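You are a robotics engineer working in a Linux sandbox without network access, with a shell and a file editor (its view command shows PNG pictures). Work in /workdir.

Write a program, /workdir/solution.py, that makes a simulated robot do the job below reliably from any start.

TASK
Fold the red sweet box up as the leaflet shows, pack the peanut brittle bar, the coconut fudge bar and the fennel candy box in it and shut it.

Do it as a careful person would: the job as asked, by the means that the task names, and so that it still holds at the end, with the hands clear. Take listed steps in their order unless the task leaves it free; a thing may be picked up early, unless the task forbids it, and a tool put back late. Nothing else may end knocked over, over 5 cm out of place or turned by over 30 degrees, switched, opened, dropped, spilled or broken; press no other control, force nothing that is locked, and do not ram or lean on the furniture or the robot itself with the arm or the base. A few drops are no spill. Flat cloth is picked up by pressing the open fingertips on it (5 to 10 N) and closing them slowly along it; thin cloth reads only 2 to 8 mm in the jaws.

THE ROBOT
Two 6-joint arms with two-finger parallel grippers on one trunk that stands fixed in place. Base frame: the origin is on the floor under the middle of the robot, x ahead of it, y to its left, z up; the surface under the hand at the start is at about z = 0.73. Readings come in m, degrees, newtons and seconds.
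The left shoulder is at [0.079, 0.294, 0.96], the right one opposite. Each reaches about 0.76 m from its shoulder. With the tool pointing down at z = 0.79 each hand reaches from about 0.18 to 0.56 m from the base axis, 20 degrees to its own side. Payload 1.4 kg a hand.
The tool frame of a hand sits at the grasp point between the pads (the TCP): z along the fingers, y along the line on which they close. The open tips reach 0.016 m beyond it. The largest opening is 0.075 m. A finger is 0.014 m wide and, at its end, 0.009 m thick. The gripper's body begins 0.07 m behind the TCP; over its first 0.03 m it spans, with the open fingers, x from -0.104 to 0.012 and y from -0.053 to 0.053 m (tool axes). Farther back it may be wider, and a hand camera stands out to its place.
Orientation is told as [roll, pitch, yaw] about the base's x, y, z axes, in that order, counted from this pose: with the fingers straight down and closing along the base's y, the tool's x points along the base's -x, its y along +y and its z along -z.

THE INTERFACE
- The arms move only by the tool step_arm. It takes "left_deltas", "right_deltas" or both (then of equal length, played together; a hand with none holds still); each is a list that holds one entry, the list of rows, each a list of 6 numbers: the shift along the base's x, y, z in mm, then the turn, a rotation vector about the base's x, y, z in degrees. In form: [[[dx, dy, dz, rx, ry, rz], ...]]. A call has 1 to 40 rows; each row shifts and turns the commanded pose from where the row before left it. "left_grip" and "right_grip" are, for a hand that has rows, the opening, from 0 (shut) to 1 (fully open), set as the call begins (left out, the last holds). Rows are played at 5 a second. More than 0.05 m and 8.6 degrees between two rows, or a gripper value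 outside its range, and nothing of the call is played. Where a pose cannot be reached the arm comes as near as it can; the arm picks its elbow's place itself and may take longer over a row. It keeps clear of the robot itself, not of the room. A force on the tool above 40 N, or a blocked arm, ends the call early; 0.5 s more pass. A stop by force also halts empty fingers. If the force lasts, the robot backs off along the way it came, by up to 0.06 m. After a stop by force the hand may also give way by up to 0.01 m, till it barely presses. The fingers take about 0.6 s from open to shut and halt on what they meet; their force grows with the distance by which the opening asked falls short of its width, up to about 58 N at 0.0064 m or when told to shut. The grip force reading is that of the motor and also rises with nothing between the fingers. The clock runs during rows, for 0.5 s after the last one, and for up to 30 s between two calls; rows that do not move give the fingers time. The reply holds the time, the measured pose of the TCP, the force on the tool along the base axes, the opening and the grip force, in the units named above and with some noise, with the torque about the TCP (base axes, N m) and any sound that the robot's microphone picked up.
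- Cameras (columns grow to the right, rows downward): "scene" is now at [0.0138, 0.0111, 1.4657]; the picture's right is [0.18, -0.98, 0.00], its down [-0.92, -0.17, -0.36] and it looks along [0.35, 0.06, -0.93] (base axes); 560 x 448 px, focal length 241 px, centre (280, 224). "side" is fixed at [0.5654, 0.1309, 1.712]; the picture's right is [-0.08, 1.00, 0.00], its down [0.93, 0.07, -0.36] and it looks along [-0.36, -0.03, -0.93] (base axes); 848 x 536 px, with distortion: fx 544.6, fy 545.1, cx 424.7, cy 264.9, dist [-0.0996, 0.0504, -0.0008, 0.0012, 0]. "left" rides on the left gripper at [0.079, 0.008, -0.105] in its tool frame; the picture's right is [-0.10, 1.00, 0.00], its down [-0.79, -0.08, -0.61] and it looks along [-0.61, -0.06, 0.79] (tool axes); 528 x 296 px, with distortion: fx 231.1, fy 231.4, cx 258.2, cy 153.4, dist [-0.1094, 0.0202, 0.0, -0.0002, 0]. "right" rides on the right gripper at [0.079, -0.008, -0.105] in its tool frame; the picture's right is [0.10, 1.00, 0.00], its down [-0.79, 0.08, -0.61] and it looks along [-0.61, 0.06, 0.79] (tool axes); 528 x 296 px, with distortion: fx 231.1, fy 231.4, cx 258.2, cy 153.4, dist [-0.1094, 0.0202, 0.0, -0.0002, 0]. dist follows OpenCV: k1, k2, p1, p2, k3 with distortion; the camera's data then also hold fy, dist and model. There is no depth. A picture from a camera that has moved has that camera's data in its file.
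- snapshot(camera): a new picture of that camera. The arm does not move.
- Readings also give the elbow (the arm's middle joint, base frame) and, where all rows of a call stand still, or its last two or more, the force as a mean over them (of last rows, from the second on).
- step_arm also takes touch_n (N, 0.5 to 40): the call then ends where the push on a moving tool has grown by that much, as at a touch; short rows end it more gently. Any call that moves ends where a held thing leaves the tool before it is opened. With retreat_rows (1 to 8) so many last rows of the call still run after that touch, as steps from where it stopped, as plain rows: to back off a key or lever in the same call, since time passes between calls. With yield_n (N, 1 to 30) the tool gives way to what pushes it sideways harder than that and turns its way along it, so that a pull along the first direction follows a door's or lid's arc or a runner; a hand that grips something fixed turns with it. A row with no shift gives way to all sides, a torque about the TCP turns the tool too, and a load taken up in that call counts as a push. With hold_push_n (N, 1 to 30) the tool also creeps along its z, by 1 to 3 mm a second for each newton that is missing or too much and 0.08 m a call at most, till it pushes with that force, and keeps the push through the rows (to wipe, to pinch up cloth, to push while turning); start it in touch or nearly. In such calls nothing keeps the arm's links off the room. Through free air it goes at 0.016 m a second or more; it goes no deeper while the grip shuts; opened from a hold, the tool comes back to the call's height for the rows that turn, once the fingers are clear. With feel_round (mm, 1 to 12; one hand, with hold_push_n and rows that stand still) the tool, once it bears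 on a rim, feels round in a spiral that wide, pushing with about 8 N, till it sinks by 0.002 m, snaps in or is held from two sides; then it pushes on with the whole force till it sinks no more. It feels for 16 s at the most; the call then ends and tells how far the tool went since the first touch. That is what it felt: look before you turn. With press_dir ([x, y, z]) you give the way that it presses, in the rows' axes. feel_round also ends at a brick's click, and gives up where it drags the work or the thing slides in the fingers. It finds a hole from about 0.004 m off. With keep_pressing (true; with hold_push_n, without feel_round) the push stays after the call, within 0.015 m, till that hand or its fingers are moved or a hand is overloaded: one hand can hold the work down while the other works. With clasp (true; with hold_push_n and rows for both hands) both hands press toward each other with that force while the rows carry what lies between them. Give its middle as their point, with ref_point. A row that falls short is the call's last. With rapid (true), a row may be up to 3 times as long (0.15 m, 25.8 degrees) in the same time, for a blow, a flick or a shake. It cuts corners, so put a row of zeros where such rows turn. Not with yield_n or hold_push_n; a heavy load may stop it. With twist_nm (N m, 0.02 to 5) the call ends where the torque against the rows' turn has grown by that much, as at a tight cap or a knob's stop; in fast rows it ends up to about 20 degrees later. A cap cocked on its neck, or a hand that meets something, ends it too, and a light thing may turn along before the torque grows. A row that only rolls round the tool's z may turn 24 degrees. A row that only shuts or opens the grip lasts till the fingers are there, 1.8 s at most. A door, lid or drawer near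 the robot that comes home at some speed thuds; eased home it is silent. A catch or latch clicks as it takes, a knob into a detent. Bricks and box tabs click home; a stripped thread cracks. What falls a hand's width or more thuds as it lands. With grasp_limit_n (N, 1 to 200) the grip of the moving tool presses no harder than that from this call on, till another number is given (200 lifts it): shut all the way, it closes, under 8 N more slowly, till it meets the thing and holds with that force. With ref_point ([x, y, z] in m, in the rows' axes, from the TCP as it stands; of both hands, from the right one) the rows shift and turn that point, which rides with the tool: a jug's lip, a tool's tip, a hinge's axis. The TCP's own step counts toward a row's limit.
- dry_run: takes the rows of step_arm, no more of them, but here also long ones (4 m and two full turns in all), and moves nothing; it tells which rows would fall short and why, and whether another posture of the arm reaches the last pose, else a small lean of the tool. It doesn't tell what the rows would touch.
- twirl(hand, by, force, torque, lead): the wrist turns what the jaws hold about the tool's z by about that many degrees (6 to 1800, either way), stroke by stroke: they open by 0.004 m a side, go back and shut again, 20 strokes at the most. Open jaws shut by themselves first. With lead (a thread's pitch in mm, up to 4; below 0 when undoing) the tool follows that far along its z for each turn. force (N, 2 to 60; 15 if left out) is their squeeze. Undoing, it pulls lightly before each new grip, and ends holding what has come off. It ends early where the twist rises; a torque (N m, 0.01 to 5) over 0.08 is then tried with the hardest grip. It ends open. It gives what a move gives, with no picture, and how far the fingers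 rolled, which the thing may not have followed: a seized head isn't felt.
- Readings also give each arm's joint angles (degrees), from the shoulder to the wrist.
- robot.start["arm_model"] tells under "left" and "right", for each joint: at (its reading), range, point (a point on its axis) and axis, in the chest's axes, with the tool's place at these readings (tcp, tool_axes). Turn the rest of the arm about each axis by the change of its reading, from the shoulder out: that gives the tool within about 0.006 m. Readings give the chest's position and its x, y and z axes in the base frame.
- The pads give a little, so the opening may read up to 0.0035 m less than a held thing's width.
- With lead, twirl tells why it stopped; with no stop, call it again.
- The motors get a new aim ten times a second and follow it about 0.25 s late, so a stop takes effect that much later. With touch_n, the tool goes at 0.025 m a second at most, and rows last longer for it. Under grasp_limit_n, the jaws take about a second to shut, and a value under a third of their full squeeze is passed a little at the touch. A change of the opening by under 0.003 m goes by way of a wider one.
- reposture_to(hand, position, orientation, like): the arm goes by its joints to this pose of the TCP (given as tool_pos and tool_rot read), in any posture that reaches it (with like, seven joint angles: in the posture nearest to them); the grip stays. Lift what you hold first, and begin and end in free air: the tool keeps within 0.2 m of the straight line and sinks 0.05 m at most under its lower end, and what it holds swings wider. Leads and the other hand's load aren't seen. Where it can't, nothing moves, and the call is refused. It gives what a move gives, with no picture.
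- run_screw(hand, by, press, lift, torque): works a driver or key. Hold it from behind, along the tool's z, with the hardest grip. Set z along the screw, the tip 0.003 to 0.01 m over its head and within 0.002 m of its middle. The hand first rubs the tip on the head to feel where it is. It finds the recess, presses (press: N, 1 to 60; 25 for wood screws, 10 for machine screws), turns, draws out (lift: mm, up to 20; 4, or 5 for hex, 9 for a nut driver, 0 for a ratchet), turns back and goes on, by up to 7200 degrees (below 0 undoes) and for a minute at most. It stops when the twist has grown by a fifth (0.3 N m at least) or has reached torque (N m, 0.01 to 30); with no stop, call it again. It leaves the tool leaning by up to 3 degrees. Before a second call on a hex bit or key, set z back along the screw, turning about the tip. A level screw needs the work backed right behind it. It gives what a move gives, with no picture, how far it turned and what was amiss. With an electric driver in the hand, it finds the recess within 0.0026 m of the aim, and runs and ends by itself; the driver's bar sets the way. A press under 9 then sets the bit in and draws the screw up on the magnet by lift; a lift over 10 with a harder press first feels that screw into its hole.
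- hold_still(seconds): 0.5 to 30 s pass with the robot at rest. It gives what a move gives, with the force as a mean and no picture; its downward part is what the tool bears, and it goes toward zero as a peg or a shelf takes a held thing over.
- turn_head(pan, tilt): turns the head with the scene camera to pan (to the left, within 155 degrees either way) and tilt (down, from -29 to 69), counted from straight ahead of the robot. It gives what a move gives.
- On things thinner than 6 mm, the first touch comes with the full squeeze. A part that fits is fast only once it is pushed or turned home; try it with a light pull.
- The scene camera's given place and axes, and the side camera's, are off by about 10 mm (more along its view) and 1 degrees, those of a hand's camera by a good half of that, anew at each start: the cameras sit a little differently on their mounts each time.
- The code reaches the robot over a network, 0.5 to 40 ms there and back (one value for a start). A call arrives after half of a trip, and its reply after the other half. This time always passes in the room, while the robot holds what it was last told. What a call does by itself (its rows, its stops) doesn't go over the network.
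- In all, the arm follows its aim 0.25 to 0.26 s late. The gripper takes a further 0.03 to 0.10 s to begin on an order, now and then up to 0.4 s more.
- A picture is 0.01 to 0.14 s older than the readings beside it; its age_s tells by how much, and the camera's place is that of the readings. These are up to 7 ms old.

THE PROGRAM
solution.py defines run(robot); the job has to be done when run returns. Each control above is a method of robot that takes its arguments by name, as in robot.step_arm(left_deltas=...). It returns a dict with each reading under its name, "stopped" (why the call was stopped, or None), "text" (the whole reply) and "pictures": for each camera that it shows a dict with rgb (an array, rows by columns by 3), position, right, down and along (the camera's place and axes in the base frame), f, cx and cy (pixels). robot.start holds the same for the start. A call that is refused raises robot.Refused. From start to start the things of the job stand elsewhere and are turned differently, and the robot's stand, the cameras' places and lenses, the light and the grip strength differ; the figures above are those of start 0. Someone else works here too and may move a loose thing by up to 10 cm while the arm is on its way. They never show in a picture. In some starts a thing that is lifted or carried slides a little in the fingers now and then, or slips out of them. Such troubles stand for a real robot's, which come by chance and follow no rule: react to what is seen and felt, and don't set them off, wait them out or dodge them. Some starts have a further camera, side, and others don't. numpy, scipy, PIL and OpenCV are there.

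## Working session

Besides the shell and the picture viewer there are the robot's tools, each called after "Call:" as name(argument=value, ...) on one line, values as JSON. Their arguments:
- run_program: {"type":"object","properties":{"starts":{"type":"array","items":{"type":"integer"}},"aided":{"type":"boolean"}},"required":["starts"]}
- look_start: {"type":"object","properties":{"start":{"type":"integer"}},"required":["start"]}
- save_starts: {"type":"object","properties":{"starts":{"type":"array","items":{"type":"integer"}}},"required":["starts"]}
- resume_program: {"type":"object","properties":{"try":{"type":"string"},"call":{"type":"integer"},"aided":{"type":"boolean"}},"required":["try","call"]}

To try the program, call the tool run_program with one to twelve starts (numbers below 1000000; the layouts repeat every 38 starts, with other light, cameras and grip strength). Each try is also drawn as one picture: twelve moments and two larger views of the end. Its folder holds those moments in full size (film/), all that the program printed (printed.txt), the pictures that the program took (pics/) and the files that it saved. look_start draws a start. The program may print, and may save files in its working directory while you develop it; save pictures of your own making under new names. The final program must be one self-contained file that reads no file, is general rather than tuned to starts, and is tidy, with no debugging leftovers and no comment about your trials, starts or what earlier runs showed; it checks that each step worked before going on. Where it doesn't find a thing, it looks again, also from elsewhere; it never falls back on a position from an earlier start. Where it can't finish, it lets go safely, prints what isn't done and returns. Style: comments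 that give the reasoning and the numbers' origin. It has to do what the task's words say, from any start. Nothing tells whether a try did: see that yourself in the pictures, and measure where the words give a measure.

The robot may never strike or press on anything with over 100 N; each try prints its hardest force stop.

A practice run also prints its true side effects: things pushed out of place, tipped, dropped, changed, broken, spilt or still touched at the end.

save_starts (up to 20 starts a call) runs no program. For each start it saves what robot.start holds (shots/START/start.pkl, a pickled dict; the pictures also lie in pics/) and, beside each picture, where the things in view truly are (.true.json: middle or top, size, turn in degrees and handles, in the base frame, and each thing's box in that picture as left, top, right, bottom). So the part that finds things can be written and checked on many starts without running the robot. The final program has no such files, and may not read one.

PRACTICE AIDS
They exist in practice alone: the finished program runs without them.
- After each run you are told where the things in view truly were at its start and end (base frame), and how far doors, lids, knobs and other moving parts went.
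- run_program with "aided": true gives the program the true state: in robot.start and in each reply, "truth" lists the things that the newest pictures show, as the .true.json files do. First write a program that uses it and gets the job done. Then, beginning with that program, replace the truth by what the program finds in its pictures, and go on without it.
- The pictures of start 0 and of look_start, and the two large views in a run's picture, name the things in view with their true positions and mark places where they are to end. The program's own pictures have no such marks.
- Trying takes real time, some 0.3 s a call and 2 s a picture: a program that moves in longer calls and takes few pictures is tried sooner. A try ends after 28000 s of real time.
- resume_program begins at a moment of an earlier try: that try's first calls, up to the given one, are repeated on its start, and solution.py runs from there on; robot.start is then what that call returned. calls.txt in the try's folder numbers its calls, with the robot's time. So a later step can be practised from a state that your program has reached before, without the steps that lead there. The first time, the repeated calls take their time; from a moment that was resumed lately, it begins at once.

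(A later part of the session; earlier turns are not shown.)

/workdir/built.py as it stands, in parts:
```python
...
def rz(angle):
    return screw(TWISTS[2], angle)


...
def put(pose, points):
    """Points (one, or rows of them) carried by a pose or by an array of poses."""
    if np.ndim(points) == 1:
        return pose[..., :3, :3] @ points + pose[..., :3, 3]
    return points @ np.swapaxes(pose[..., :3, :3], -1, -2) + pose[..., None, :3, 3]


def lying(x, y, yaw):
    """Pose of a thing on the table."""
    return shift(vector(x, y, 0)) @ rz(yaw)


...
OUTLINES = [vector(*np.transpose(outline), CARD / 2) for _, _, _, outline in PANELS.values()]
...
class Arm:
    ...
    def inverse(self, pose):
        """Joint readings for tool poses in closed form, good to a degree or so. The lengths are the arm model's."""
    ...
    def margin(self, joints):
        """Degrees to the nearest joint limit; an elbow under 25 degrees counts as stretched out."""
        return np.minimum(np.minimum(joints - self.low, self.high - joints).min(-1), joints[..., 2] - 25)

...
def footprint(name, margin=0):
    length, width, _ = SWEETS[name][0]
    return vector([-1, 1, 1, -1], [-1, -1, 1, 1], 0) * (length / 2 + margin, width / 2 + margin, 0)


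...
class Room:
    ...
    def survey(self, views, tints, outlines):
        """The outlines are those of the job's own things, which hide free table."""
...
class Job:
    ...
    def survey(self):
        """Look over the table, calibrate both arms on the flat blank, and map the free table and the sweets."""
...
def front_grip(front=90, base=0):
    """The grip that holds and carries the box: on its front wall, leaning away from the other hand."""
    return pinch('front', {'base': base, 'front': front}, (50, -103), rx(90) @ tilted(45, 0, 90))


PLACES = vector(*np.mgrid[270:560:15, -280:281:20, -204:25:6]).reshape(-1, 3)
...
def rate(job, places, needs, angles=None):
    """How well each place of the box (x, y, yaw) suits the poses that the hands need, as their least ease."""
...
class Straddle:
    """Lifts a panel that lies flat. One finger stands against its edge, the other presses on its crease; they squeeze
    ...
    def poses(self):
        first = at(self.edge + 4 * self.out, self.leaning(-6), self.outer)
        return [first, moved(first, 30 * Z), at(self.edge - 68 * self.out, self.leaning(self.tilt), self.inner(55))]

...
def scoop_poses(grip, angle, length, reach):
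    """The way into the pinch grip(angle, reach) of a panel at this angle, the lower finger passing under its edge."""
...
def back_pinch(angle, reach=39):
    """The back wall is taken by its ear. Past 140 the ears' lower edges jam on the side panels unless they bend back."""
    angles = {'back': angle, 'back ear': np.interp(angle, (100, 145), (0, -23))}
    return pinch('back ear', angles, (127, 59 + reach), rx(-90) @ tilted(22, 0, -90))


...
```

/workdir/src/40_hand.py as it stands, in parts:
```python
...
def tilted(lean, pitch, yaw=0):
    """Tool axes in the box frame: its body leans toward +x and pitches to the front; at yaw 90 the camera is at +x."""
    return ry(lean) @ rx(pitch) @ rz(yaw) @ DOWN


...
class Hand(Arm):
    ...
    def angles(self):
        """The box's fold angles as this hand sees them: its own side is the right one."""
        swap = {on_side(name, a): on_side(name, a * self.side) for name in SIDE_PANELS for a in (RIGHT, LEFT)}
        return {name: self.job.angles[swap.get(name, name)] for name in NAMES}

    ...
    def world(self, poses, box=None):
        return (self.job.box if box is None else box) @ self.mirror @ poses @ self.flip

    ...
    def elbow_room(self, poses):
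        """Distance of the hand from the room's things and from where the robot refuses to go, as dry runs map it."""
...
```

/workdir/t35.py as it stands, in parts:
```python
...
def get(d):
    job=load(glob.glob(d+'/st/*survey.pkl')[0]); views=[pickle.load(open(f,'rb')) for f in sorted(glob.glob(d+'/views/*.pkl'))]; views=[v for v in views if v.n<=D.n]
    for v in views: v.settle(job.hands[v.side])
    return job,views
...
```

```bash
cd /workdir; cat t41.py; cat > t47.py <<'E'
from t35 import *
np.set_printoptions(precision=0,suppress=True)
job,views=get('runs/091_start3'); job.room.survey(views,job.tints,[put(job.box,o) for o in OUTLINES]+[put(p,footprint(n)) for n,p in job.sweets.items()])
job.angles['front']=90; R,L=job.hands[1],job.hands[-1]
lift=Straddle((117,120),Y,rz(-10.7)@tilted(10,0,90),48).poses(); sc=scoop_poses(back_pinch,18,57,39)+[back_pinch(90)]
for name,P in (('lift',lift),('scoop',sc),('both',lift+sc),('over',[back_pinch(a) for a in (90,120,156)])):
    needs={R:P,L:[front_grip()]} if name!='over' else {R:P}
    e=rate(job,PLACES,needs,job.angles|({'back':90} if name=='over' else {})); i=np.argsort(-e)[:400]; print(name,e.max().round(1),(e>8).sum(),(e>11).sum(),PLACES[e>e.max()-1.5].min(0)+(0,0,90),PLACES[e>e.max()-1.5].max(0)+(0,0,90))
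    b=lying(*PLACES[i[0]]); print(' at',PLACES[i[0]]+(0,0,90))
    for p in P: w=R.world(p,b); print('   ',R.inverse(w),R.margin(R.inverse(w)).round(),R.elbow_room(w).round())
print(R.low,R.high)
E
python3 t47.py
```

```text
import dev
from dev import *
def parts(job,place,needs):
    box=lying(*place)
    for hand,poses in needs.items():
        for p in poses:
            W=hand.world(p,box); q=hand.inverse(W); c=put(W,BALLS[:,:3]); beyond=np.maximum((-1000,-420,95)-c,c-(165,420,170)); beam=norm(np.maximum(beyond,0))+np.minimum(beyond.max(-1),0)-BALLS[:,3]
            print(' ',hand.name,q.round(),'margin',hand.margin(q).round(),'beam',beam.min().round(),'room',(job.room.clearance(c)-BALLS[:,3]).min().round(),'ease',hand.ease(W).round())
    if len(needs)==2:
        a,b=([h.links(h.inverse(h.world(p,box))) for p in ps] for h,ps in needs.items()); print('  gap',[round(min(norm(x[:,None]-y).min() for y in b)) for x in a])
if __name__=='__main__':
  for s,n in ((14,155),(9,228)):
    job=load(sorted(glob.glob(f'runs/091_start{s}/st/0{n}*'))[0]); R,L=job.hands[RIGHT],job.hands[LEFT]
    lift=Straddle((117,120),Y,rz(-10.7)@tilted(10,0,90),48)
    poses=scoop_poses(back_pinch,18,57,39)+[back_pinch(90)]+lift.poses()
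    for needs in ({R:poses,L:[front_grip()]},{L:poses,R:[front_grip()]}):
        r=rate(job,PLACES,needs); i=np.argsort(-r)[:4]; print(s,[(PLACES[k]+(0,0,90)).tolist()+[r[k].round(1)] for k in i]); parts(job,PLACES[i[0]],needs)
lift 12.0 453 289 [ 315. -240.  -48.] [420. -20.  36.]
 at [ 390. -160.   30.]
    [ 14.  64.  58.  62.  82. -95.] 23.0 158.0
    [ 14.  61.  56.  67.  82. -95.] 21.0 163.0
    [  3.  37. 133. -35.  60. -98.] 20.0 123.0
scoop 12.0 12 1 [285. -80. -18.] [285. -80. -18.]
 at [285. -80. -18.]
    [-13.  55.  90.  76.  65.  95.] 12.0 45.0
    [-11.  55.  97.  68.  63.  97.] 20.0 56.0
    [-11.  53.  99.  67.  63.  97.] 21.0 59.0
    [-11.  53. 100.  67.  63.  97.] 21.0 58.0
    [ -6.  13. 151.   9.  69. 104.] 14.0 54.0
both 6.6 0 0 [ 330. -120.  -30.] [375. -60. -18.]
 at [ 330. -120.  -24.]
    [  9.  33. 118.  25.  80. -45.] 57.0 113.0
    [  9.  28. 116.  31.  80. -45.] 57.0 113.0
    [ 32.  27. 163. -54. 122. -39.] 12.0 13.0
    [-20.  60.  80.  81.  65.  94.] 7.0 15.0
    [-18.  59.  88.  73.  64.  96.] 15.0 19.0
    [-18.  57.  90.  73.  64.  96.] 15.0 17.0
    [-18.  57.  91.  72.  64.  96.] 16.0 15.0
    [-14.  17. 144.  12.  68. 101.] 17.0 72.0
over 12.0 949 715 [ 285. -220.  -36.] [555. 220.  42.]
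 at [285.  40.  30.]
    [23. 49. 87. 45. 68. 83.] 35.0 179.0
    [ 22.  34. 120.   0.  65.  72.] 46.0 117.0
    [ 21.  41. 147. -66.  63.  61.] 22.0 50.0
[-148.  -88.    2.  -88.    2. -118.] [173. 118. 175.  88. 178. 118.]
```

```bash
cd /workdir && ls && wc -l src/*.py && cat solution.py && cat dev.py
```

```text
__pycache__
a.txt
b.txt
build.py
built.py
core.py
dev.py
dp.py
e.py
e1_walls.py
ed.py
fake.py
feas.py
geo.py
lg.py
lib0.py
lk.py
model.py
mont.py
pics
plan.py
runs
shots
solution.py
src
src_091
start0
survey.py
t1.py
t10.py
t11.py
t12.py
t13.py
t14.py
t15.py
t16.py
t17.py
t18.py
t19.py
t2.py
t20.py
t21.py
t22.py
t23.py
t24.py
t25.py
t26.py
t27.py
t28.py
t29.py
t3.py
t30.py
t31.py
t32.py
t33.py
t34.py
t35.py
t36.py
t37.py
t38.py
t39.py
t4.py
t40.py
t41.py
t42.py
t43.py
t44.py
t45.py
t46.py
t47.py
t5.py
t6.py
t7.py
t8.py
t9.py
v
vis0.py
vw.py
   174 src/10_geometry.py
    90 src/20_blank.py
   150 src/30_arm.py
   291 src/40_hand.py
   374 src/50_sight.py
   305 src/60_job.py
   220 src/70_place.py
   131 src/75_sweets.py
   478 src/80_fold.py
    44 src/90_run.py
  2257 total
import sys; sys.path.insert(0,'/workdir')
from dev import *
D.most=3; D.until=1500
run=main(whole)
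"""Development hooks: logging, truth, pickled state."""
import sys,os,pickle,time,traceback,json,glob
sys.path.insert(0,'/workdir')
import built as B
from built import *
np.set_printoptions(precision=1,suppress=True,linewidth=220)
TRUTH={'front':'front wall','back':'back wall','lid':'lid','flap':'tuck flap'}
for n,w in (('','right'),('left ','left')): TRUTH.update({n+'front ear':w+' front ear',n+'back ear':w+' back ear',n+'outer':w+' outer wall',n+'top':w+' wall top',n+'inner':w+' inner wall',n+'wing':w+' lid wing'})
class D: n=0; truth={}; clock=0; log=None; shown={}; verbose=True
def log(*a):
    if D.log is None: D.log=open('log.txt','a')
    print(D.n,f'{D.clock:.0f}s',*a,file=D.log,flush=True)
def take(r):
    for t in r.get('truth') or []: D.truth[t['name'].replace('red sweet box ','')]=dict(t,n=D.n)
    D.clock=r.get('clock',D.clock)
def true_box(T=None):
    T=T or D.truth; t=T['red sweet box']; y=t['yaw']; L,R=T.get('left outer wall'),T.get('right outer wall')
    if L and R and L.get('n')==R.get('n')==t.get('n'):
        d=np.array(R['centre'])-L['centre']; y2=atan2(d[1],d[0])
        if abs(wrap(y2-y))<.7: y=y2
    return lying(t['centre'][0]*1000,t['centre'][1]*1000,y)@shift(-Y*59*(1-cos(t['tilt'])))
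def true_angles(T=None): T=T or D.truth; return {k:T[n]['now'] for k,n in TRUTH.items() if n in T}|{'base':T['red sweet box']['tilt']}
def true_sweet(n,T=None): t=(T or D.truth)[n]; return lying(t['centre'][0]*1000,t['centre'][1]*1000,t['yaw'])
def state(job):
    return dict(job={k:v for k,v in job.__dict__.items() if k not in ('robot','hands')},hands={s:{k:v for k,v in h.__dict__.items() if k!='job'} for s,h in job.hands.items()},n=D.n,truth=dict(D.truth))
def save(job,tag=''):
    os.makedirs('st',exist_ok=True); pickle.dump(state(job),open(f'st/{D.n:04d}{tag}.pkl','wb'))
def load(path,robot=None):
    S=pickle.load(open(path,'rb')); job=Job.__new__(Job); job.__dict__.update(S['job']); job.robot=robot; job.hands={}
    for s,d in S['hands'].items(): h=Hand.__new__(Hand); h.__dict__.update(d); h.job=job; job.hands[s]=h
    D.n=S['n']; D.truth=S['truth']
    if robot:
        take(robot.start)
        for h in job.hands.values(): h.read(robot.start)
    return job
def _slim(self):
    d={k:v for k,v in self.__dict__.items() if k not in ('redness','card','rgb','patches')}; d['png']=cv2.imencode('.png',self.rgb)[1]; return d
def _fat(self,d):
    self.__dict__.update(d); self.rgb=cv2.imdecode(d['png'],1); del self.png; self.develop()
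View.__getstate__=_slim; View.__setstate__=_fat
def hook(cls,name):
    def deco(f):
        old=getattr(cls,name); setattr(cls,name,lambda *a,**k:f(old,*a,**k)); return f
    return deco
@hook(Job,'call')
def _(old,job,control,**k):
    r=old(job,control,**k); D.n+=1; take(r)
    if control=='dry_run':
        if 'fall short' in r['text']: log('DRY',r['text'][:150])
        return r
    odd={k:v for k,v in r.items() if not any(k.endswith(e) for e in ('stopped','text','clock','_pos','_rot','_force','mean force','_torque','_width','angles','_elbow','z of','chest position','chest axes','tilt','truth','pictures','so far','taken'))}
    if odd or r.get('stopped'): log('NOTE',r.get('stopped') or '',odd)
    return r
@hook(Hand,'snap')
def _(old,hand):
    v=old(hand); v.n=D.n; v.truth=dict(D.truth); os.makedirs('views',exist_ok=True); pickle.dump(v,open(f'views/{D.n:04d}.pkl','wb')); return v
def changes():
    now={k:round(v) for k,v in true_angles().items()}; ch={k:v for k,v in now.items() if abs(v-D.shown.get(k,0))>1}; D.shown={**D.shown,**ch}
    return ' '.join(f"{k.replace('left ','L').replace(' ','')}={v}" for k,v in ch.items())
@hook(Hand,'go')
def _(old,hand,*a,**k):
    f=sys._getframe(2)
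    while f.f_code.co_name in ('move','go','_','<lambda>','approach'): f=f.f_back
    r=old(hand,*a,**k)
    if D.verbose:
        job=hand.job; s=f'{f.f_code.co_name}:{f.f_lineno} {hand.name[0]}'; pt=hand.point if hand.force.any() else TIP; e=put(hand.pose(),pt)-put(hand.aim,pt)
        if job.box is not None:
            M=(job.box@hand.mirror)[:3,:3].T; s+=f' {np.rint(put(hand.here(),put(hand.flip,pt))).astype(int)} err{np.rint(M@e).astype(int)}{np.rint(difference(hand.here(),hand.there())[3:]).astype(int)} F{M@hand.force}'
        s+=f' w{hand.width:.1f} {changes()}'
        if D.G is not None: d=place_of(inv(job.box)@D.G@true_box()); s+=f" | box{d} t{D.truth['red sweet box']['tilt']}"
        log(s)
    return r
def main(f):
    def run(robot):
        take(robot.start); t0=time.time()
        try: f(robot)
        except Exception as e:
            log(traceback.format_exc()); print('EXC',D.n,repr(e),traceback.format_exc().split('\n')[-4].strip())
        print('calls',D.n,'clock',round(D.clock),'real',round(time.time()-t0),'cpu',round(time.process_time()))
    return run
# ---- aided tracking: log the tracker's error, fall back on the truth when it is wrong
D.G=None; D.aid=False; D.troubles=0; D.most=6; D.until=1e9
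class Enough(Exception): pass
def errors(box,angles,G,T=None):
    tb=G@true_box(T); ta=true_angles(T); d=place_of(inv(tb)@box); e={k:angles[k]-v for k,v in ta.items()}
    for n in ('','left '):
        if n+'inner' in e and n+'top' in e: e[n+'inner']+=e[n+'top']; e[n+'top']/=4
    return d,e,tb,ta
@hook(Job,'survey')
def _(old,job):
    old(job)
    if 'red sweet box' in D.truth:
        D.G=job.G=job.box@inv(true_box()); log('SURVEY',place_of(D.G),[(n[:6],place_of(inv(D.G@true_sweet(n))@p)) for n,p in job.sweets.items() if n in D.truth])
    save(job,'survey')
@hook(Job,'track')
def _(old,job,views):
    os.makedirs('looks',exist_ok=True); t=time.process_time()
    pickle.dump(dict(box=job.box,angles=job.angles,outcomes=job.outcomes,locked=list(job.locked),packed={n:job.sweets[n] for n in job.packed},views=[v.n for v in views],truth=dict(D.truth),G=D.G,
        hold={s:(h.holding,h.pose()) for s,h in job.hands.items()}),open(f'looks/{D.n:04d}.pkl','wb'))
    fit=old(job,views); s='LOOK '+(f"{len(views)}v {fit.matched} {fit.share:.2f} {fit.stray:.3f} {'' if fit.sound else 'UNSOUND '}cpu{time.process_time()-t:.1f} ")
    if D.G is None:
        log(s,*( [place_of(fit.box)+(0,0,90),' '.join(f"{k.replace('left ','L').replace(' ','')}={v:.0f}" for k,v in fit.angles.items() if abs(v)>3)] if fit else [])); return fit
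    T={k:t for k,t in D.truth.items() if t['n']>=views[0].n-1 or k=='red sweet box'}
    d,e,tb,ta=errors(fit.box if fit else job.box,fit.angles if fit else job.angles,D.G,T); bad={k:round(v) for k,v in e.items() if abs(v)>3.5}
    wrong=fit.sound and (max([abs(v) for v in e.values()]+[0])>8 or norm(d[:2])>6 or abs(d[2])>2.5)
    log(s,place_of(tb)+(0,0,90),'err',d,bad,'WRONG' if wrong else '')
    if wrong and D.aid:
        fit.box=tb; fit.angles={**job.angles,**ta}
    return fit
@hook(Job,'recover')
def _(old,job):
    if sys.exc_info()[0]:
        log('TROUBLE',repr(sys.exc_info()[1]),[f'{f.name}:{f.lineno}' for f in traceback.extract_tb(sys.exc_info()[2]) if f.name not in ('_','<lambda>')][1:]); D.troubles+=1
        if D.troubles>D.most: raise Enough('troubles')
    old(job)
def traced(name,after):
    f=getattr(B,name)
    def g(*a,**k): r=f(*a,**k); after(r,*a); return r
    setattr(B,name,g)
traced('best_place',lambda r,job,*a:log('PLACE',r[0]+(0,0,90),[h.name for h in r[1]],rate(job,r[0][None],r[1],*a[1:])))
def _persist(job,reached,step,tries,old=B.persist):
    name=getattr(step,'func',step).__name__.replace('<lambda>','survey')+str(getattr(step,'args',(0,))[1:]).replace(',)',')').replace(' ','').replace("'",''); log('STAGE',name); n=[0]
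    def counted():
        n[0]+=1; log('TRY',name,n[0]); D.job=job
        if D.clock>D.until: raise Enough('clock')
        if n[0]>D.tries.get(name.split('(')[0],3): raise Enough('tries '+name)
        if job.tints: save(job)
        step()
    ok=old(job,reached,counted,tries); D.report.append(f"{name.replace('fold_','')[:14]}:{n[0]}{'' if ok else '!'}"); return ok
D.tries={'fold_front':11,'fold_side':9,'fold_back':6}
B.persist=_persist; D.report=[]
B.print=lambda *a:log('PRINT',*a)
def whole(robot):
    try: B.run(robot)
    finally: print(' '.join(D.report),'troubles',D.troubles)
```

```bash
cd /workdir && cat src/10_geometry.py src/20_blank.py src/30_arm.py
```

```text
"""Fold the red sweet box (a roll-end tray with a tuck lid), pack the three sweets in it and shut it.

Lengths are in mm, angles in degrees, forces in N. The world frame is the robot's base frame with z = 0 on the
table. Poses are 4 x 4 matrices, and most functions take whole arrays of them.

The box frame has its origin in the middle of the box's floor, y toward the lid and x toward the right side wall.
The box is symmetric, so every move is written for the right hand and the right side; the left hand plays it mirrored.
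"""
from functools import partial

import cv2
import numpy as np
from scipy.ndimage import distance_transform_edt, map_coordinates
from scipy.optimize import least_squares
from scipy.spatial import cKDTree
from scipy.spatial.transform import Rotation

DEG = np.pi / 180
TABLE = 730                 # height of the table in the base frame
RIGHT, LEFT = 1, -1
EYE = np.eye(4)
X, Y, Z = np.eye(3)


class Trouble(Exception):
    """A step did not go as planned: the hands let go, and the program looks again before it goes on."""


class Blocked(Trouble):
    """A move was given up before it began."""


# ---------------------------------------------------------------------------------------------------- geometry

def sin(a):
    return np.sin(a * DEG)


def cos(a):
    return np.cos(a * DEG)


def atan2(y, x):
    return np.arctan2(y, x) / DEG


def wrap(a):
    return (a + 180) % 360 - 180


def norm(v):
    return np.linalg.norm(v, axis=-1)


def unit(v):
    return v / np.maximum(norm(v), 1e-9)[..., None]


def dot(a, b):
    return (a * b).sum(-1)


def vector(*parts):
    return np.stack(np.broadcast_arrays(*parts), -1).astype(float)


def twist(axis, point=(0, 0, 0)):
    """Generator of the turns about a line."""
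    matrix = np.zeros((4, 4))
    matrix[:3, :3] = np.cross(np.eye(3), axis)
    matrix[:3, 3] = -matrix[:3, :3] @ point
    return matrix


def screw(generator, angle):
    angle = np.asarray(angle)[..., None, None]
    return EYE + sin(angle) * generator + (1 - cos(angle)) * (generator @ generator)


TWISTS = [twist(axis) for axis in (X, Y, Z)]


def rx(angle):
    return screw(TWISTS[0], angle)


def ry(angle):
    return screw(TWISTS[1], angle)


def rz(angle):
    return screw(TWISTS[2], angle)


def shift(offset):
    pose = np.tile(EYE, np.shape(offset)[:-1] + (1, 1))
    pose[..., :3, 3] = offset
    return pose


def frame(x, y, z, origin=(0, 0, 0)):
    pose = shift(origin + 0. * z)
    pose[..., :3, :3] = np.stack([x, y, z], -1)
    return pose


def nudge(step):
    """Pose from a shift and a rotation vector (six numbers)."""
    pose = shift(step[..., :3])
    turns = Rotation.from_rotvec(step[..., 3:].reshape(-1, 3), degrees=True)
    pose[..., :3, :3] = turns.as_matrix().reshape(pose[..., :3, :3].shape)
    return pose


def difference(a, b):
    """The shift and the rotation vector that lead from pose b to pose a."""
    turn = a[..., :3, :3] @ np.swapaxes(b[..., :3, :3], -1, -2)
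    turn = Rotation.from_matrix(turn.reshape(-1, 3, 3)).as_rotvec(degrees=True).reshape(turn.shape[:-1])
    return np.concatenate([a[..., :3, 3] - b[..., :3, 3], turn], -1)


def between(a, b, t):
    """Poses on the straight way from a to b."""
    part = nudge(np.multiply.outer(t, difference(b, a)))
    part[..., :3, :3] = part[..., :3, :3] @ a[:3, :3]
    part[..., :3, 3] += a[:3, 3]
    return part


inv = np.linalg.inv


def put(pose, points):
    """Points (one, or rows of them) carried by a pose or by an array of poses."""
    if np.ndim(points) == 1:
        return pose[..., :3, :3] @ points + pose[..., :3, 3]
    return points @ np.swapaxes(pose[..., :3, :3], -1, -2) + pose[..., None, :3, 3]


def lying(x, y, yaw):
    """Pose of a thing on the table."""
    return shift(vector(x, y, 0)) @ rz(yaw)


def place_of(pose):
    return vector(pose[..., 0, 3], pose[..., 1, 3], atan2(pose[..., 1, 0], pose[..., 0, 0]))


class Grid:
    """Square cells over a rectangle; arrays over it are indexed by x, then y."""

    def __init__(self, low, high, cell):
        self.low, self.cell = np.array(low, float), cell
        xs, ys = (np.arange(a, b, cell) for a, b in zip(low, high))
        self.points = vector(xs[:, None], ys, 0)
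        self.shape = np.array(self.points.shape[:2])

    def index(self, points):
        return (points[..., :2] - self.low) / self.cell

    def read(self, values, points):
        i = np.clip(np.rint(self.index(points)).astype(int), 0, self.shape - 1)
        return values[i[..., 0], i[..., 1]]

    def fill(self, *outlines):
        mask = np.zeros(self.shape, np.uint8)
        for outline in outlines:
            cv2.fillPoly(mask, [np.rint(16 * self.index(outline)[:, ::-1]).astype(np.int32)], 1, shift=4)
        return mask > 0

    def distance(self, mask):
        """Distance from the marked cells; negative among them."""
        return self.cell * (distance_transform_edt(~mask) - distance_transform_edt(mask)).astype(np.float32)


# ---------------------------------------------------------------------------------------------------- the box

CARD = 3                    # thickness; the creases turn about the card's middle


def mirrored(outline):
    return [(-x, y) for x, y in outline[::-1]]


def whole(half):
    return half + mirrored(half)


# The flat blank, measured in rectified pictures. For each panel: its parent, a point of its crease, the direction
# from the crease to its free end, and its outline (counterclockwise). Angles are 0 when flat, positive folded in.
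EAR = [(89.9, 62.8), (142, 62.8), (145.3, 65.5), (145.3, 106), (123, 119.5), (89.9, 122.5)]
PANELS = {
    'base': (None, (0, 59), -Y, whole([(93.3, -59), (93.3, 59)])),      # the lid's weight can rock the box back
    'front': ('base', (0, -59), -Y, whole([(0, -113.5), (7.4, -116.6), (10.5, -124), (89.9, -123.5), (89.9, -59)])),
    'back': ('base', (0, 59), Y, whole([(89.9, 59), (89.9, 123.8)])),
    'lid': ('back', (0, 123.8), Y, whole([(82, 123.8), (82, 238.5)])),
    'flap': ('lid', (0, 238.5), Y, whole([(78.3, 238.5), (78.3, 279), (75.8, 288), (69, 294.8), (60, 297.3)])),
}
SIDE_PANELS = {
    'front ear': ('front', (89.9, 0), X, [(x, -y) for x, y in EAR[::-1]]),
    'back ear': ('back', (89.9, 0), X, EAR),
    'outer': ('base', (93.3, 0), X, [(93.3, -60.3), (158.3, -60.3), (158.3, 60.3), (93.3, 60.3)]),
    'top': ('outer', (158.3, 0), X, [(158.3, -56), (165.1, -56), (165.1, 56), (158.3, 56)]),
    'inner': ('top', (165.1, 0), X, [(165.1, -56), (228.5, -54), (228.5, 54), (165.1, 56)]),
    'wing': ('lid', (82, 0), X, [(82, 126.5), (95, 129.5), (108, 137.5), (124, 153.5), (138.5, 175),
                                 (138.5, 212.5), (82, 232)]),
}


def on_side(name, side):
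    return 'left ' + name if side == LEFT and name in SIDE_PANELS else name


PANELS |= SIDE_PANELS
PANELS |= {on_side(name, LEFT): (on_side(parent, LEFT), (-x, y), -out, mirrored(outline))
           for name, (parent, (x, y), out, outline) in SIDE_PANELS.items()}
NAMES = list(PANELS)
PARENTS = [NAMES.index(parent or 'base') for parent, _, _, _ in PANELS.values()]
OUTLINES = [vector(*np.transpose(outline), CARD / 2) for _, _, _, outline in PANELS.values()]
CREASES = np.array([twist(np.cross(out, Z), (*point, CARD / 2)) for _, point, out, _ in PANELS.values()])
RIDES_ON = np.eye(len(NAMES), dtype=bool)           # [i, j]: panel i moves when crease j turns
for child, parent in enumerate(PARENTS):
    RIDES_ON[child] |= RIDES_ON[parent]

SHEET = Grid((-290, -185), (290, 360), 1)
OUTSIDE = [SHEET.distance(SHEET.fill(outline)) for outline in OUTLINES]      # in-plane distance from each panel
MIDDLE = np.array([0, 59, 0.])                      # the flat blank's centre of area


def frames(angles):
    """For each panel, the pose that takes it from the flat blank to its folded place in the box frame."""
    poses = screw(CREASES, [angles.get(name, 0) for name in NAMES])
    for child in range(1, len(NAMES)):
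        poses[child] = poses[PARENTS[child]] @ poses[child]
    return poses


def panel(name, angles):
    return frames(angles)[NAMES.index(name)]


def corners(angles):
    return np.vstack([put(pose, outline) for pose, outline in zip(frames(angles), OUTLINES)])


def card_distance(points, angles):
    """Distance from points in the box frame to the nearest panel."""
    nearest = np.inf
    for pose, outside in zip(inv(frames(angles)), OUTSIDE):
        flat = put(pose, points)
        nearest = np.minimum(nearest, np.hypot(np.maximum(SHEET.read(outside, flat), 0), flat[..., 2] - CARD / 2))
    return nearest - CARD / 2


def edge_samples(spacing):
    """Points along all panel outlines, with their outward normals and their panels' numbers."""
    rows = []
    for number, outline in enumerate(OUTLINES):
        for a, b in zip(outline, np.roll(outline, -1, 0)):
            count = int(norm(b - a) / spacing)
            rows += [(*(a + (b - a) * (i + .5) / count), *np.cross(unit(b - a), Z), number) for i in range(count)]
    rows = np.array(rows)
    return rows[:, :3], rows[:, 3:6], rows[:, 6].astype(int)


# ---------------------------------------------------------------------------------------------------- the arms

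# The joints are soft. These figures, per joint from the shoulder out, were fitted to the hand cameras' true places.
FRICTION = np.array([.27, .85, .6, .5, .42, .45])       # how far a moving joint trails its command
SAG = np.array([.03, -.1, .35, -.2, 0, .03])            # where it rests, counted from its command
SOFTNESS = 1 / DEG / np.array([72, 65, 80, 12, 12.5, 12.5])     # degrees for each N m of outer load
FLEX = np.array([0, .05, .01, .48, .86, .71])           # unread bending, degrees for each N m of the arm's weight
GIVE = np.array([.06, .07, .06, .07, .11, .1])          # unread share of the lag behind the command
MASSES = np.array([0, 1.4, 1, .5, .4, .6])              # kg, the link after each joint

# What differs from start to start, with its mean and spread: the six joints' zeros, the shift and turn of the
# shoulder, and the shift and turn of the tool.
ERROR_MEAN = np.array([0, 0, .3, 0, 0, 0, 0, 0, 0, 0, -.85, 0, 1.65, 0, 0, 0, 0, 0])
ERROR_SPREAD = np.array([.3, .4, .4, 3, 2, 3, 12, 4, 4, .2, .3, .2, .5, .5, .5, .3, .3, .3])


class Arm:
    """Where an arm truly is, and which commands put it where it should be."""

    def __init__(self, side, start):
        self.side, self.name = side, 'right' if side == RIGHT else 'left'
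        model = start['arm_model'][self.name]
        self.live = [0, 1, 3, 4, 5, 6]                  # the third of the seven listed joints is a dummy
        chest = Z * (1000 * start['chest position'][2] - TABLE)
        self.axes = unit(np.array(model['axis'], float)[self.live])
        self.pivots = 1000 * np.array(model['point'])[self.live] + chest
        self.twists = np.array([twist(axis, point) for axis, point in zip(self.axes, self.pivots)])
        self.zero = np.array(model['at'])[self.live]
        self.low, self.high = np.array(model['range'], float)[self.live].T
        left, _, right = np.linalg.svd(np.array(model['tool_axes']))
        self.tool = frame(*(left @ right), 1000 * np.array(model['tcp']) + chest)
        self.errors = ERROR_MEAN.copy()
        self.read(start)
        self.reset()

    def read(self, reply):
        roll, pitch, yaw = reply[self.name + '_tool_rot']
        position = 1000 * np.array(reply[self.name + '_tool_pos']) - TABLE * Z
        self.reported = shift(position) @ rz(yaw) @ ry(pitch) @ rx(roll) @ ry(180)
        # The joints are told to 0.1 degree only, so they are trimmed to fit the finer tool position.
        joints = np.array(reply[self.name + '_joint angles'])[self.live]
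        pose, axes, points = self.forward(joints)
        lever = np.cross(axes, pose[:3, 3] - points) * DEG
        self.joints = joints + lever @ np.linalg.solve(lever.T @ lever + 12 * np.eye(3), position - pose[:3, 3])
        self.width = 1000 * reply[self.name + '_gripper_width']

    def reset(self):
        """After a stop the robot takes the measured pose as its command."""
        self.command, self.commanded = self.reported, self.joints
        self.planned, self.lead = self.joints, np.zeros(6)
        self.aim = self.pose()
        self.force, self.point = np.zeros(3), np.zeros(3)

    def forward(self, joints):
        """The ideal arm's tool pose, joint axes and a point on each axis."""
        links = screw(self.twists, joints - self.zero)
        for i in range(1, 6):
            links[..., i, :, :] = links[..., i - 1, :, :] @ links[..., i, :, :]
        axes = dot(links[..., :3, :3], self.axes[:, None])
        points = dot(links[..., :3, :3], self.pivots[:, None]) + links[..., :3, 3]
        return links[..., 5, :, :] @ self.tool, axes, points

    def true(self, joints, lag=0, errors=None):
        """Like forward, with the arm's errors and its bending under its own weight."""
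        errors = self.errors if errors is None else errors
        pose, axes, points = self.forward(joints)
        centres = (points + points[..., [0, 2, 3, 4, 4, 5], :]) / 2
        centres[..., 4, :], centres[..., 5, :] = points[..., 5, :], put(pose, -100 * Z)
        outward = np.triu(np.ones((6, 6))) * MASSES
        weight = -9.81e-3 * np.cross(axes, outward @ centres - outward.sum(1)[:, None] * points)[..., 2]
        lag = lag + np.zeros(6)
        play = .2 * np.tanh(lag / .17) * (np.arange(6) == 0)        # backlash of the first joint
        pose, axes, points = self.forward(joints + errors[..., :6] + FLEX * weight + GIVE * lag + play)
        shoulder = shift(self.pivots[0]) @ nudge(errors[..., 6:12]) @ shift(-self.pivots[0])
        return shoulder @ pose @ nudge(errors[..., 12:]), axes, points

    def pose(self):
        return self.true(self.joints, self.joints - self.commanded)[0]

    def inverse(self, pose):
        """Joint readings for tool poses in closed form, good to a degree or so. The lengths are the arm model's."""
        x, y, z = np.moveaxis(pose[..., :3, :3], -1, 0)
        wrist = put(pose, np.array([-44, 0, -166.3])) - self.errors[6:9] - (*self.pivots[0, :2], self.pivots[1, 2])
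        bearing = atan2(wrist[..., 1], wrist[..., 0])
        out, across = vector(cos(bearing), sin(bearing), 0), vector(-sin(bearing), cos(bearing), 0)
        pitch = atan2(dot(z, out), z[..., 2]) % 360
        ahead = cos(pitch)[..., None] * out - sin(pitch)[..., None] * Z
        u, v = norm(wrist[..., :2]) - 20 - 74 * sin(pitch), wrist[..., 2] - 74 * cos(pitch)
        upper, fore, crook = 264, np.hypot(60, 245), atan2(60, 245)
        stretch = (u * u + v * v - upper ** 2 - fore ** 2) / (2 * upper * fore)
        bend = np.arccos(np.clip(stretch, -1, 1)) / DEG
        shoulder = atan2(u, v) - atan2(fore * sin(bend), upper + fore * cos(bend))
        elbow = bend + crook
        joints = vector(self.side * bearing, shoulder, elbow - 200 * np.maximum(stretch - 1, 0),
                        pitch - shoulder - elbow, np.arccos(np.clip(self.side * dot(z, across), -1, 1)) / DEG,
                        self.side * atan2(-dot(ahead, y), dot(ahead, x)))
        return joints - self.errors[:6]

    def margin(self, joints):
        """Degrees to the nearest joint limit; an elbow under 25 degrees counts as stretched out."""
        return np.minimum(np.minimum(joints - self.low, self.high - joints).min(-1), joints[..., 2] - 25)

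    def solve(self, poses, lag=0, joints=None):
        """Joint readings at which the tool truly has these poses, and by how much each pose is missed."""
        joints = self.inverse(poses) if joints is None else joints
        weights = np.array([1, 1, 1, 3.5, 3.5, 3.5])                # a degree counts as 3.5 mm
        for _ in range(10):
            joints = np.clip(joints, self.low + .6, self.high - .6)
            pose, axes, points = self.true(joints, lag)
            miss = difference(poses, pose) * weights
            if np.abs(miss).max() < .05:
                break
            effect = np.concatenate([np.cross(axes, pose[..., None, :3, 3] - points) * DEG, axes], -1) * weights
            normal = effect @ np.swapaxes(effect, -1, -2) + .003 * np.eye(6)
            joints = joints + np.clip(np.linalg.solve(normal, effect @ miss[..., None])[..., 0], -15, 15)
        return np.clip(joints, self.low + .6, self.high - .6), norm(miss)

    def torques(self, joints, force, point):
        """N m at each joint for a force at a point of the tool."""
        pose, axes, points = self.forward(joints)
        return np.cross(axes, put(pose, point)[..., None, :] - points) @ force / 1000

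    def rows(self, poses, force, point):
        """Rows for step_arm that take the tool through the poses while its push changes to the given force.

        Each joint is commanded ahead by its friction, in the direction in which it moves, and by its share of the
        force: that is all that makes the soft arm arrive within a millimetre, or press with a known force.
        """
        joints, miss = self.solve(poses, -self.lead)
        if miss.max() > 20:
            raise Trouble(f'the {self.name} arm cannot reach')
        share = np.linspace(0, 1, len(poses) + 1)[1:, None]
        load = SOFTNESS * ((1 - share) * self.torques(joints, self.force, self.point)
                           + share * self.torques(joints, force, point))
        joints = self.solve(poses, -self.lead - load, joints)[0]
        pressing = self.force.any()
        last = self.planned if pressing else self.joints
        leads = [self.lead if pressing else self.commanded - self.joints + SAG]
        for change in np.diff(np.vstack([last, joints]), axis=0):
            leads.append(np.clip(leads[-1] + 4 * change, -FRICTION, FRICTION))
        joints = self.solve(poses, -np.array(leads[1:]) - load, joints)[0]
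        commanded = np.clip(joints + leads[1:] + load - SAG, self.low + .6, self.high - .6)
        commands = np.concatenate([[self.command], self.forward(commanded)[0]])
        self.command, self.commanded, self.planned, self.lead = commands[-1], commanded[-1], joints[-1], leads[-1]
        self.aim, self.force, self.point = poses[-1], force, point
        rows = difference(commands[1:], commands[:-1])
        parts = 1 + np.maximum(norm(rows[:, :3]) / 49, norm(rows[:, 3:]) / 8.5).astype(int)     # a row's limits
        return np.repeat(rows / parts[:, None], parts, 0)
```

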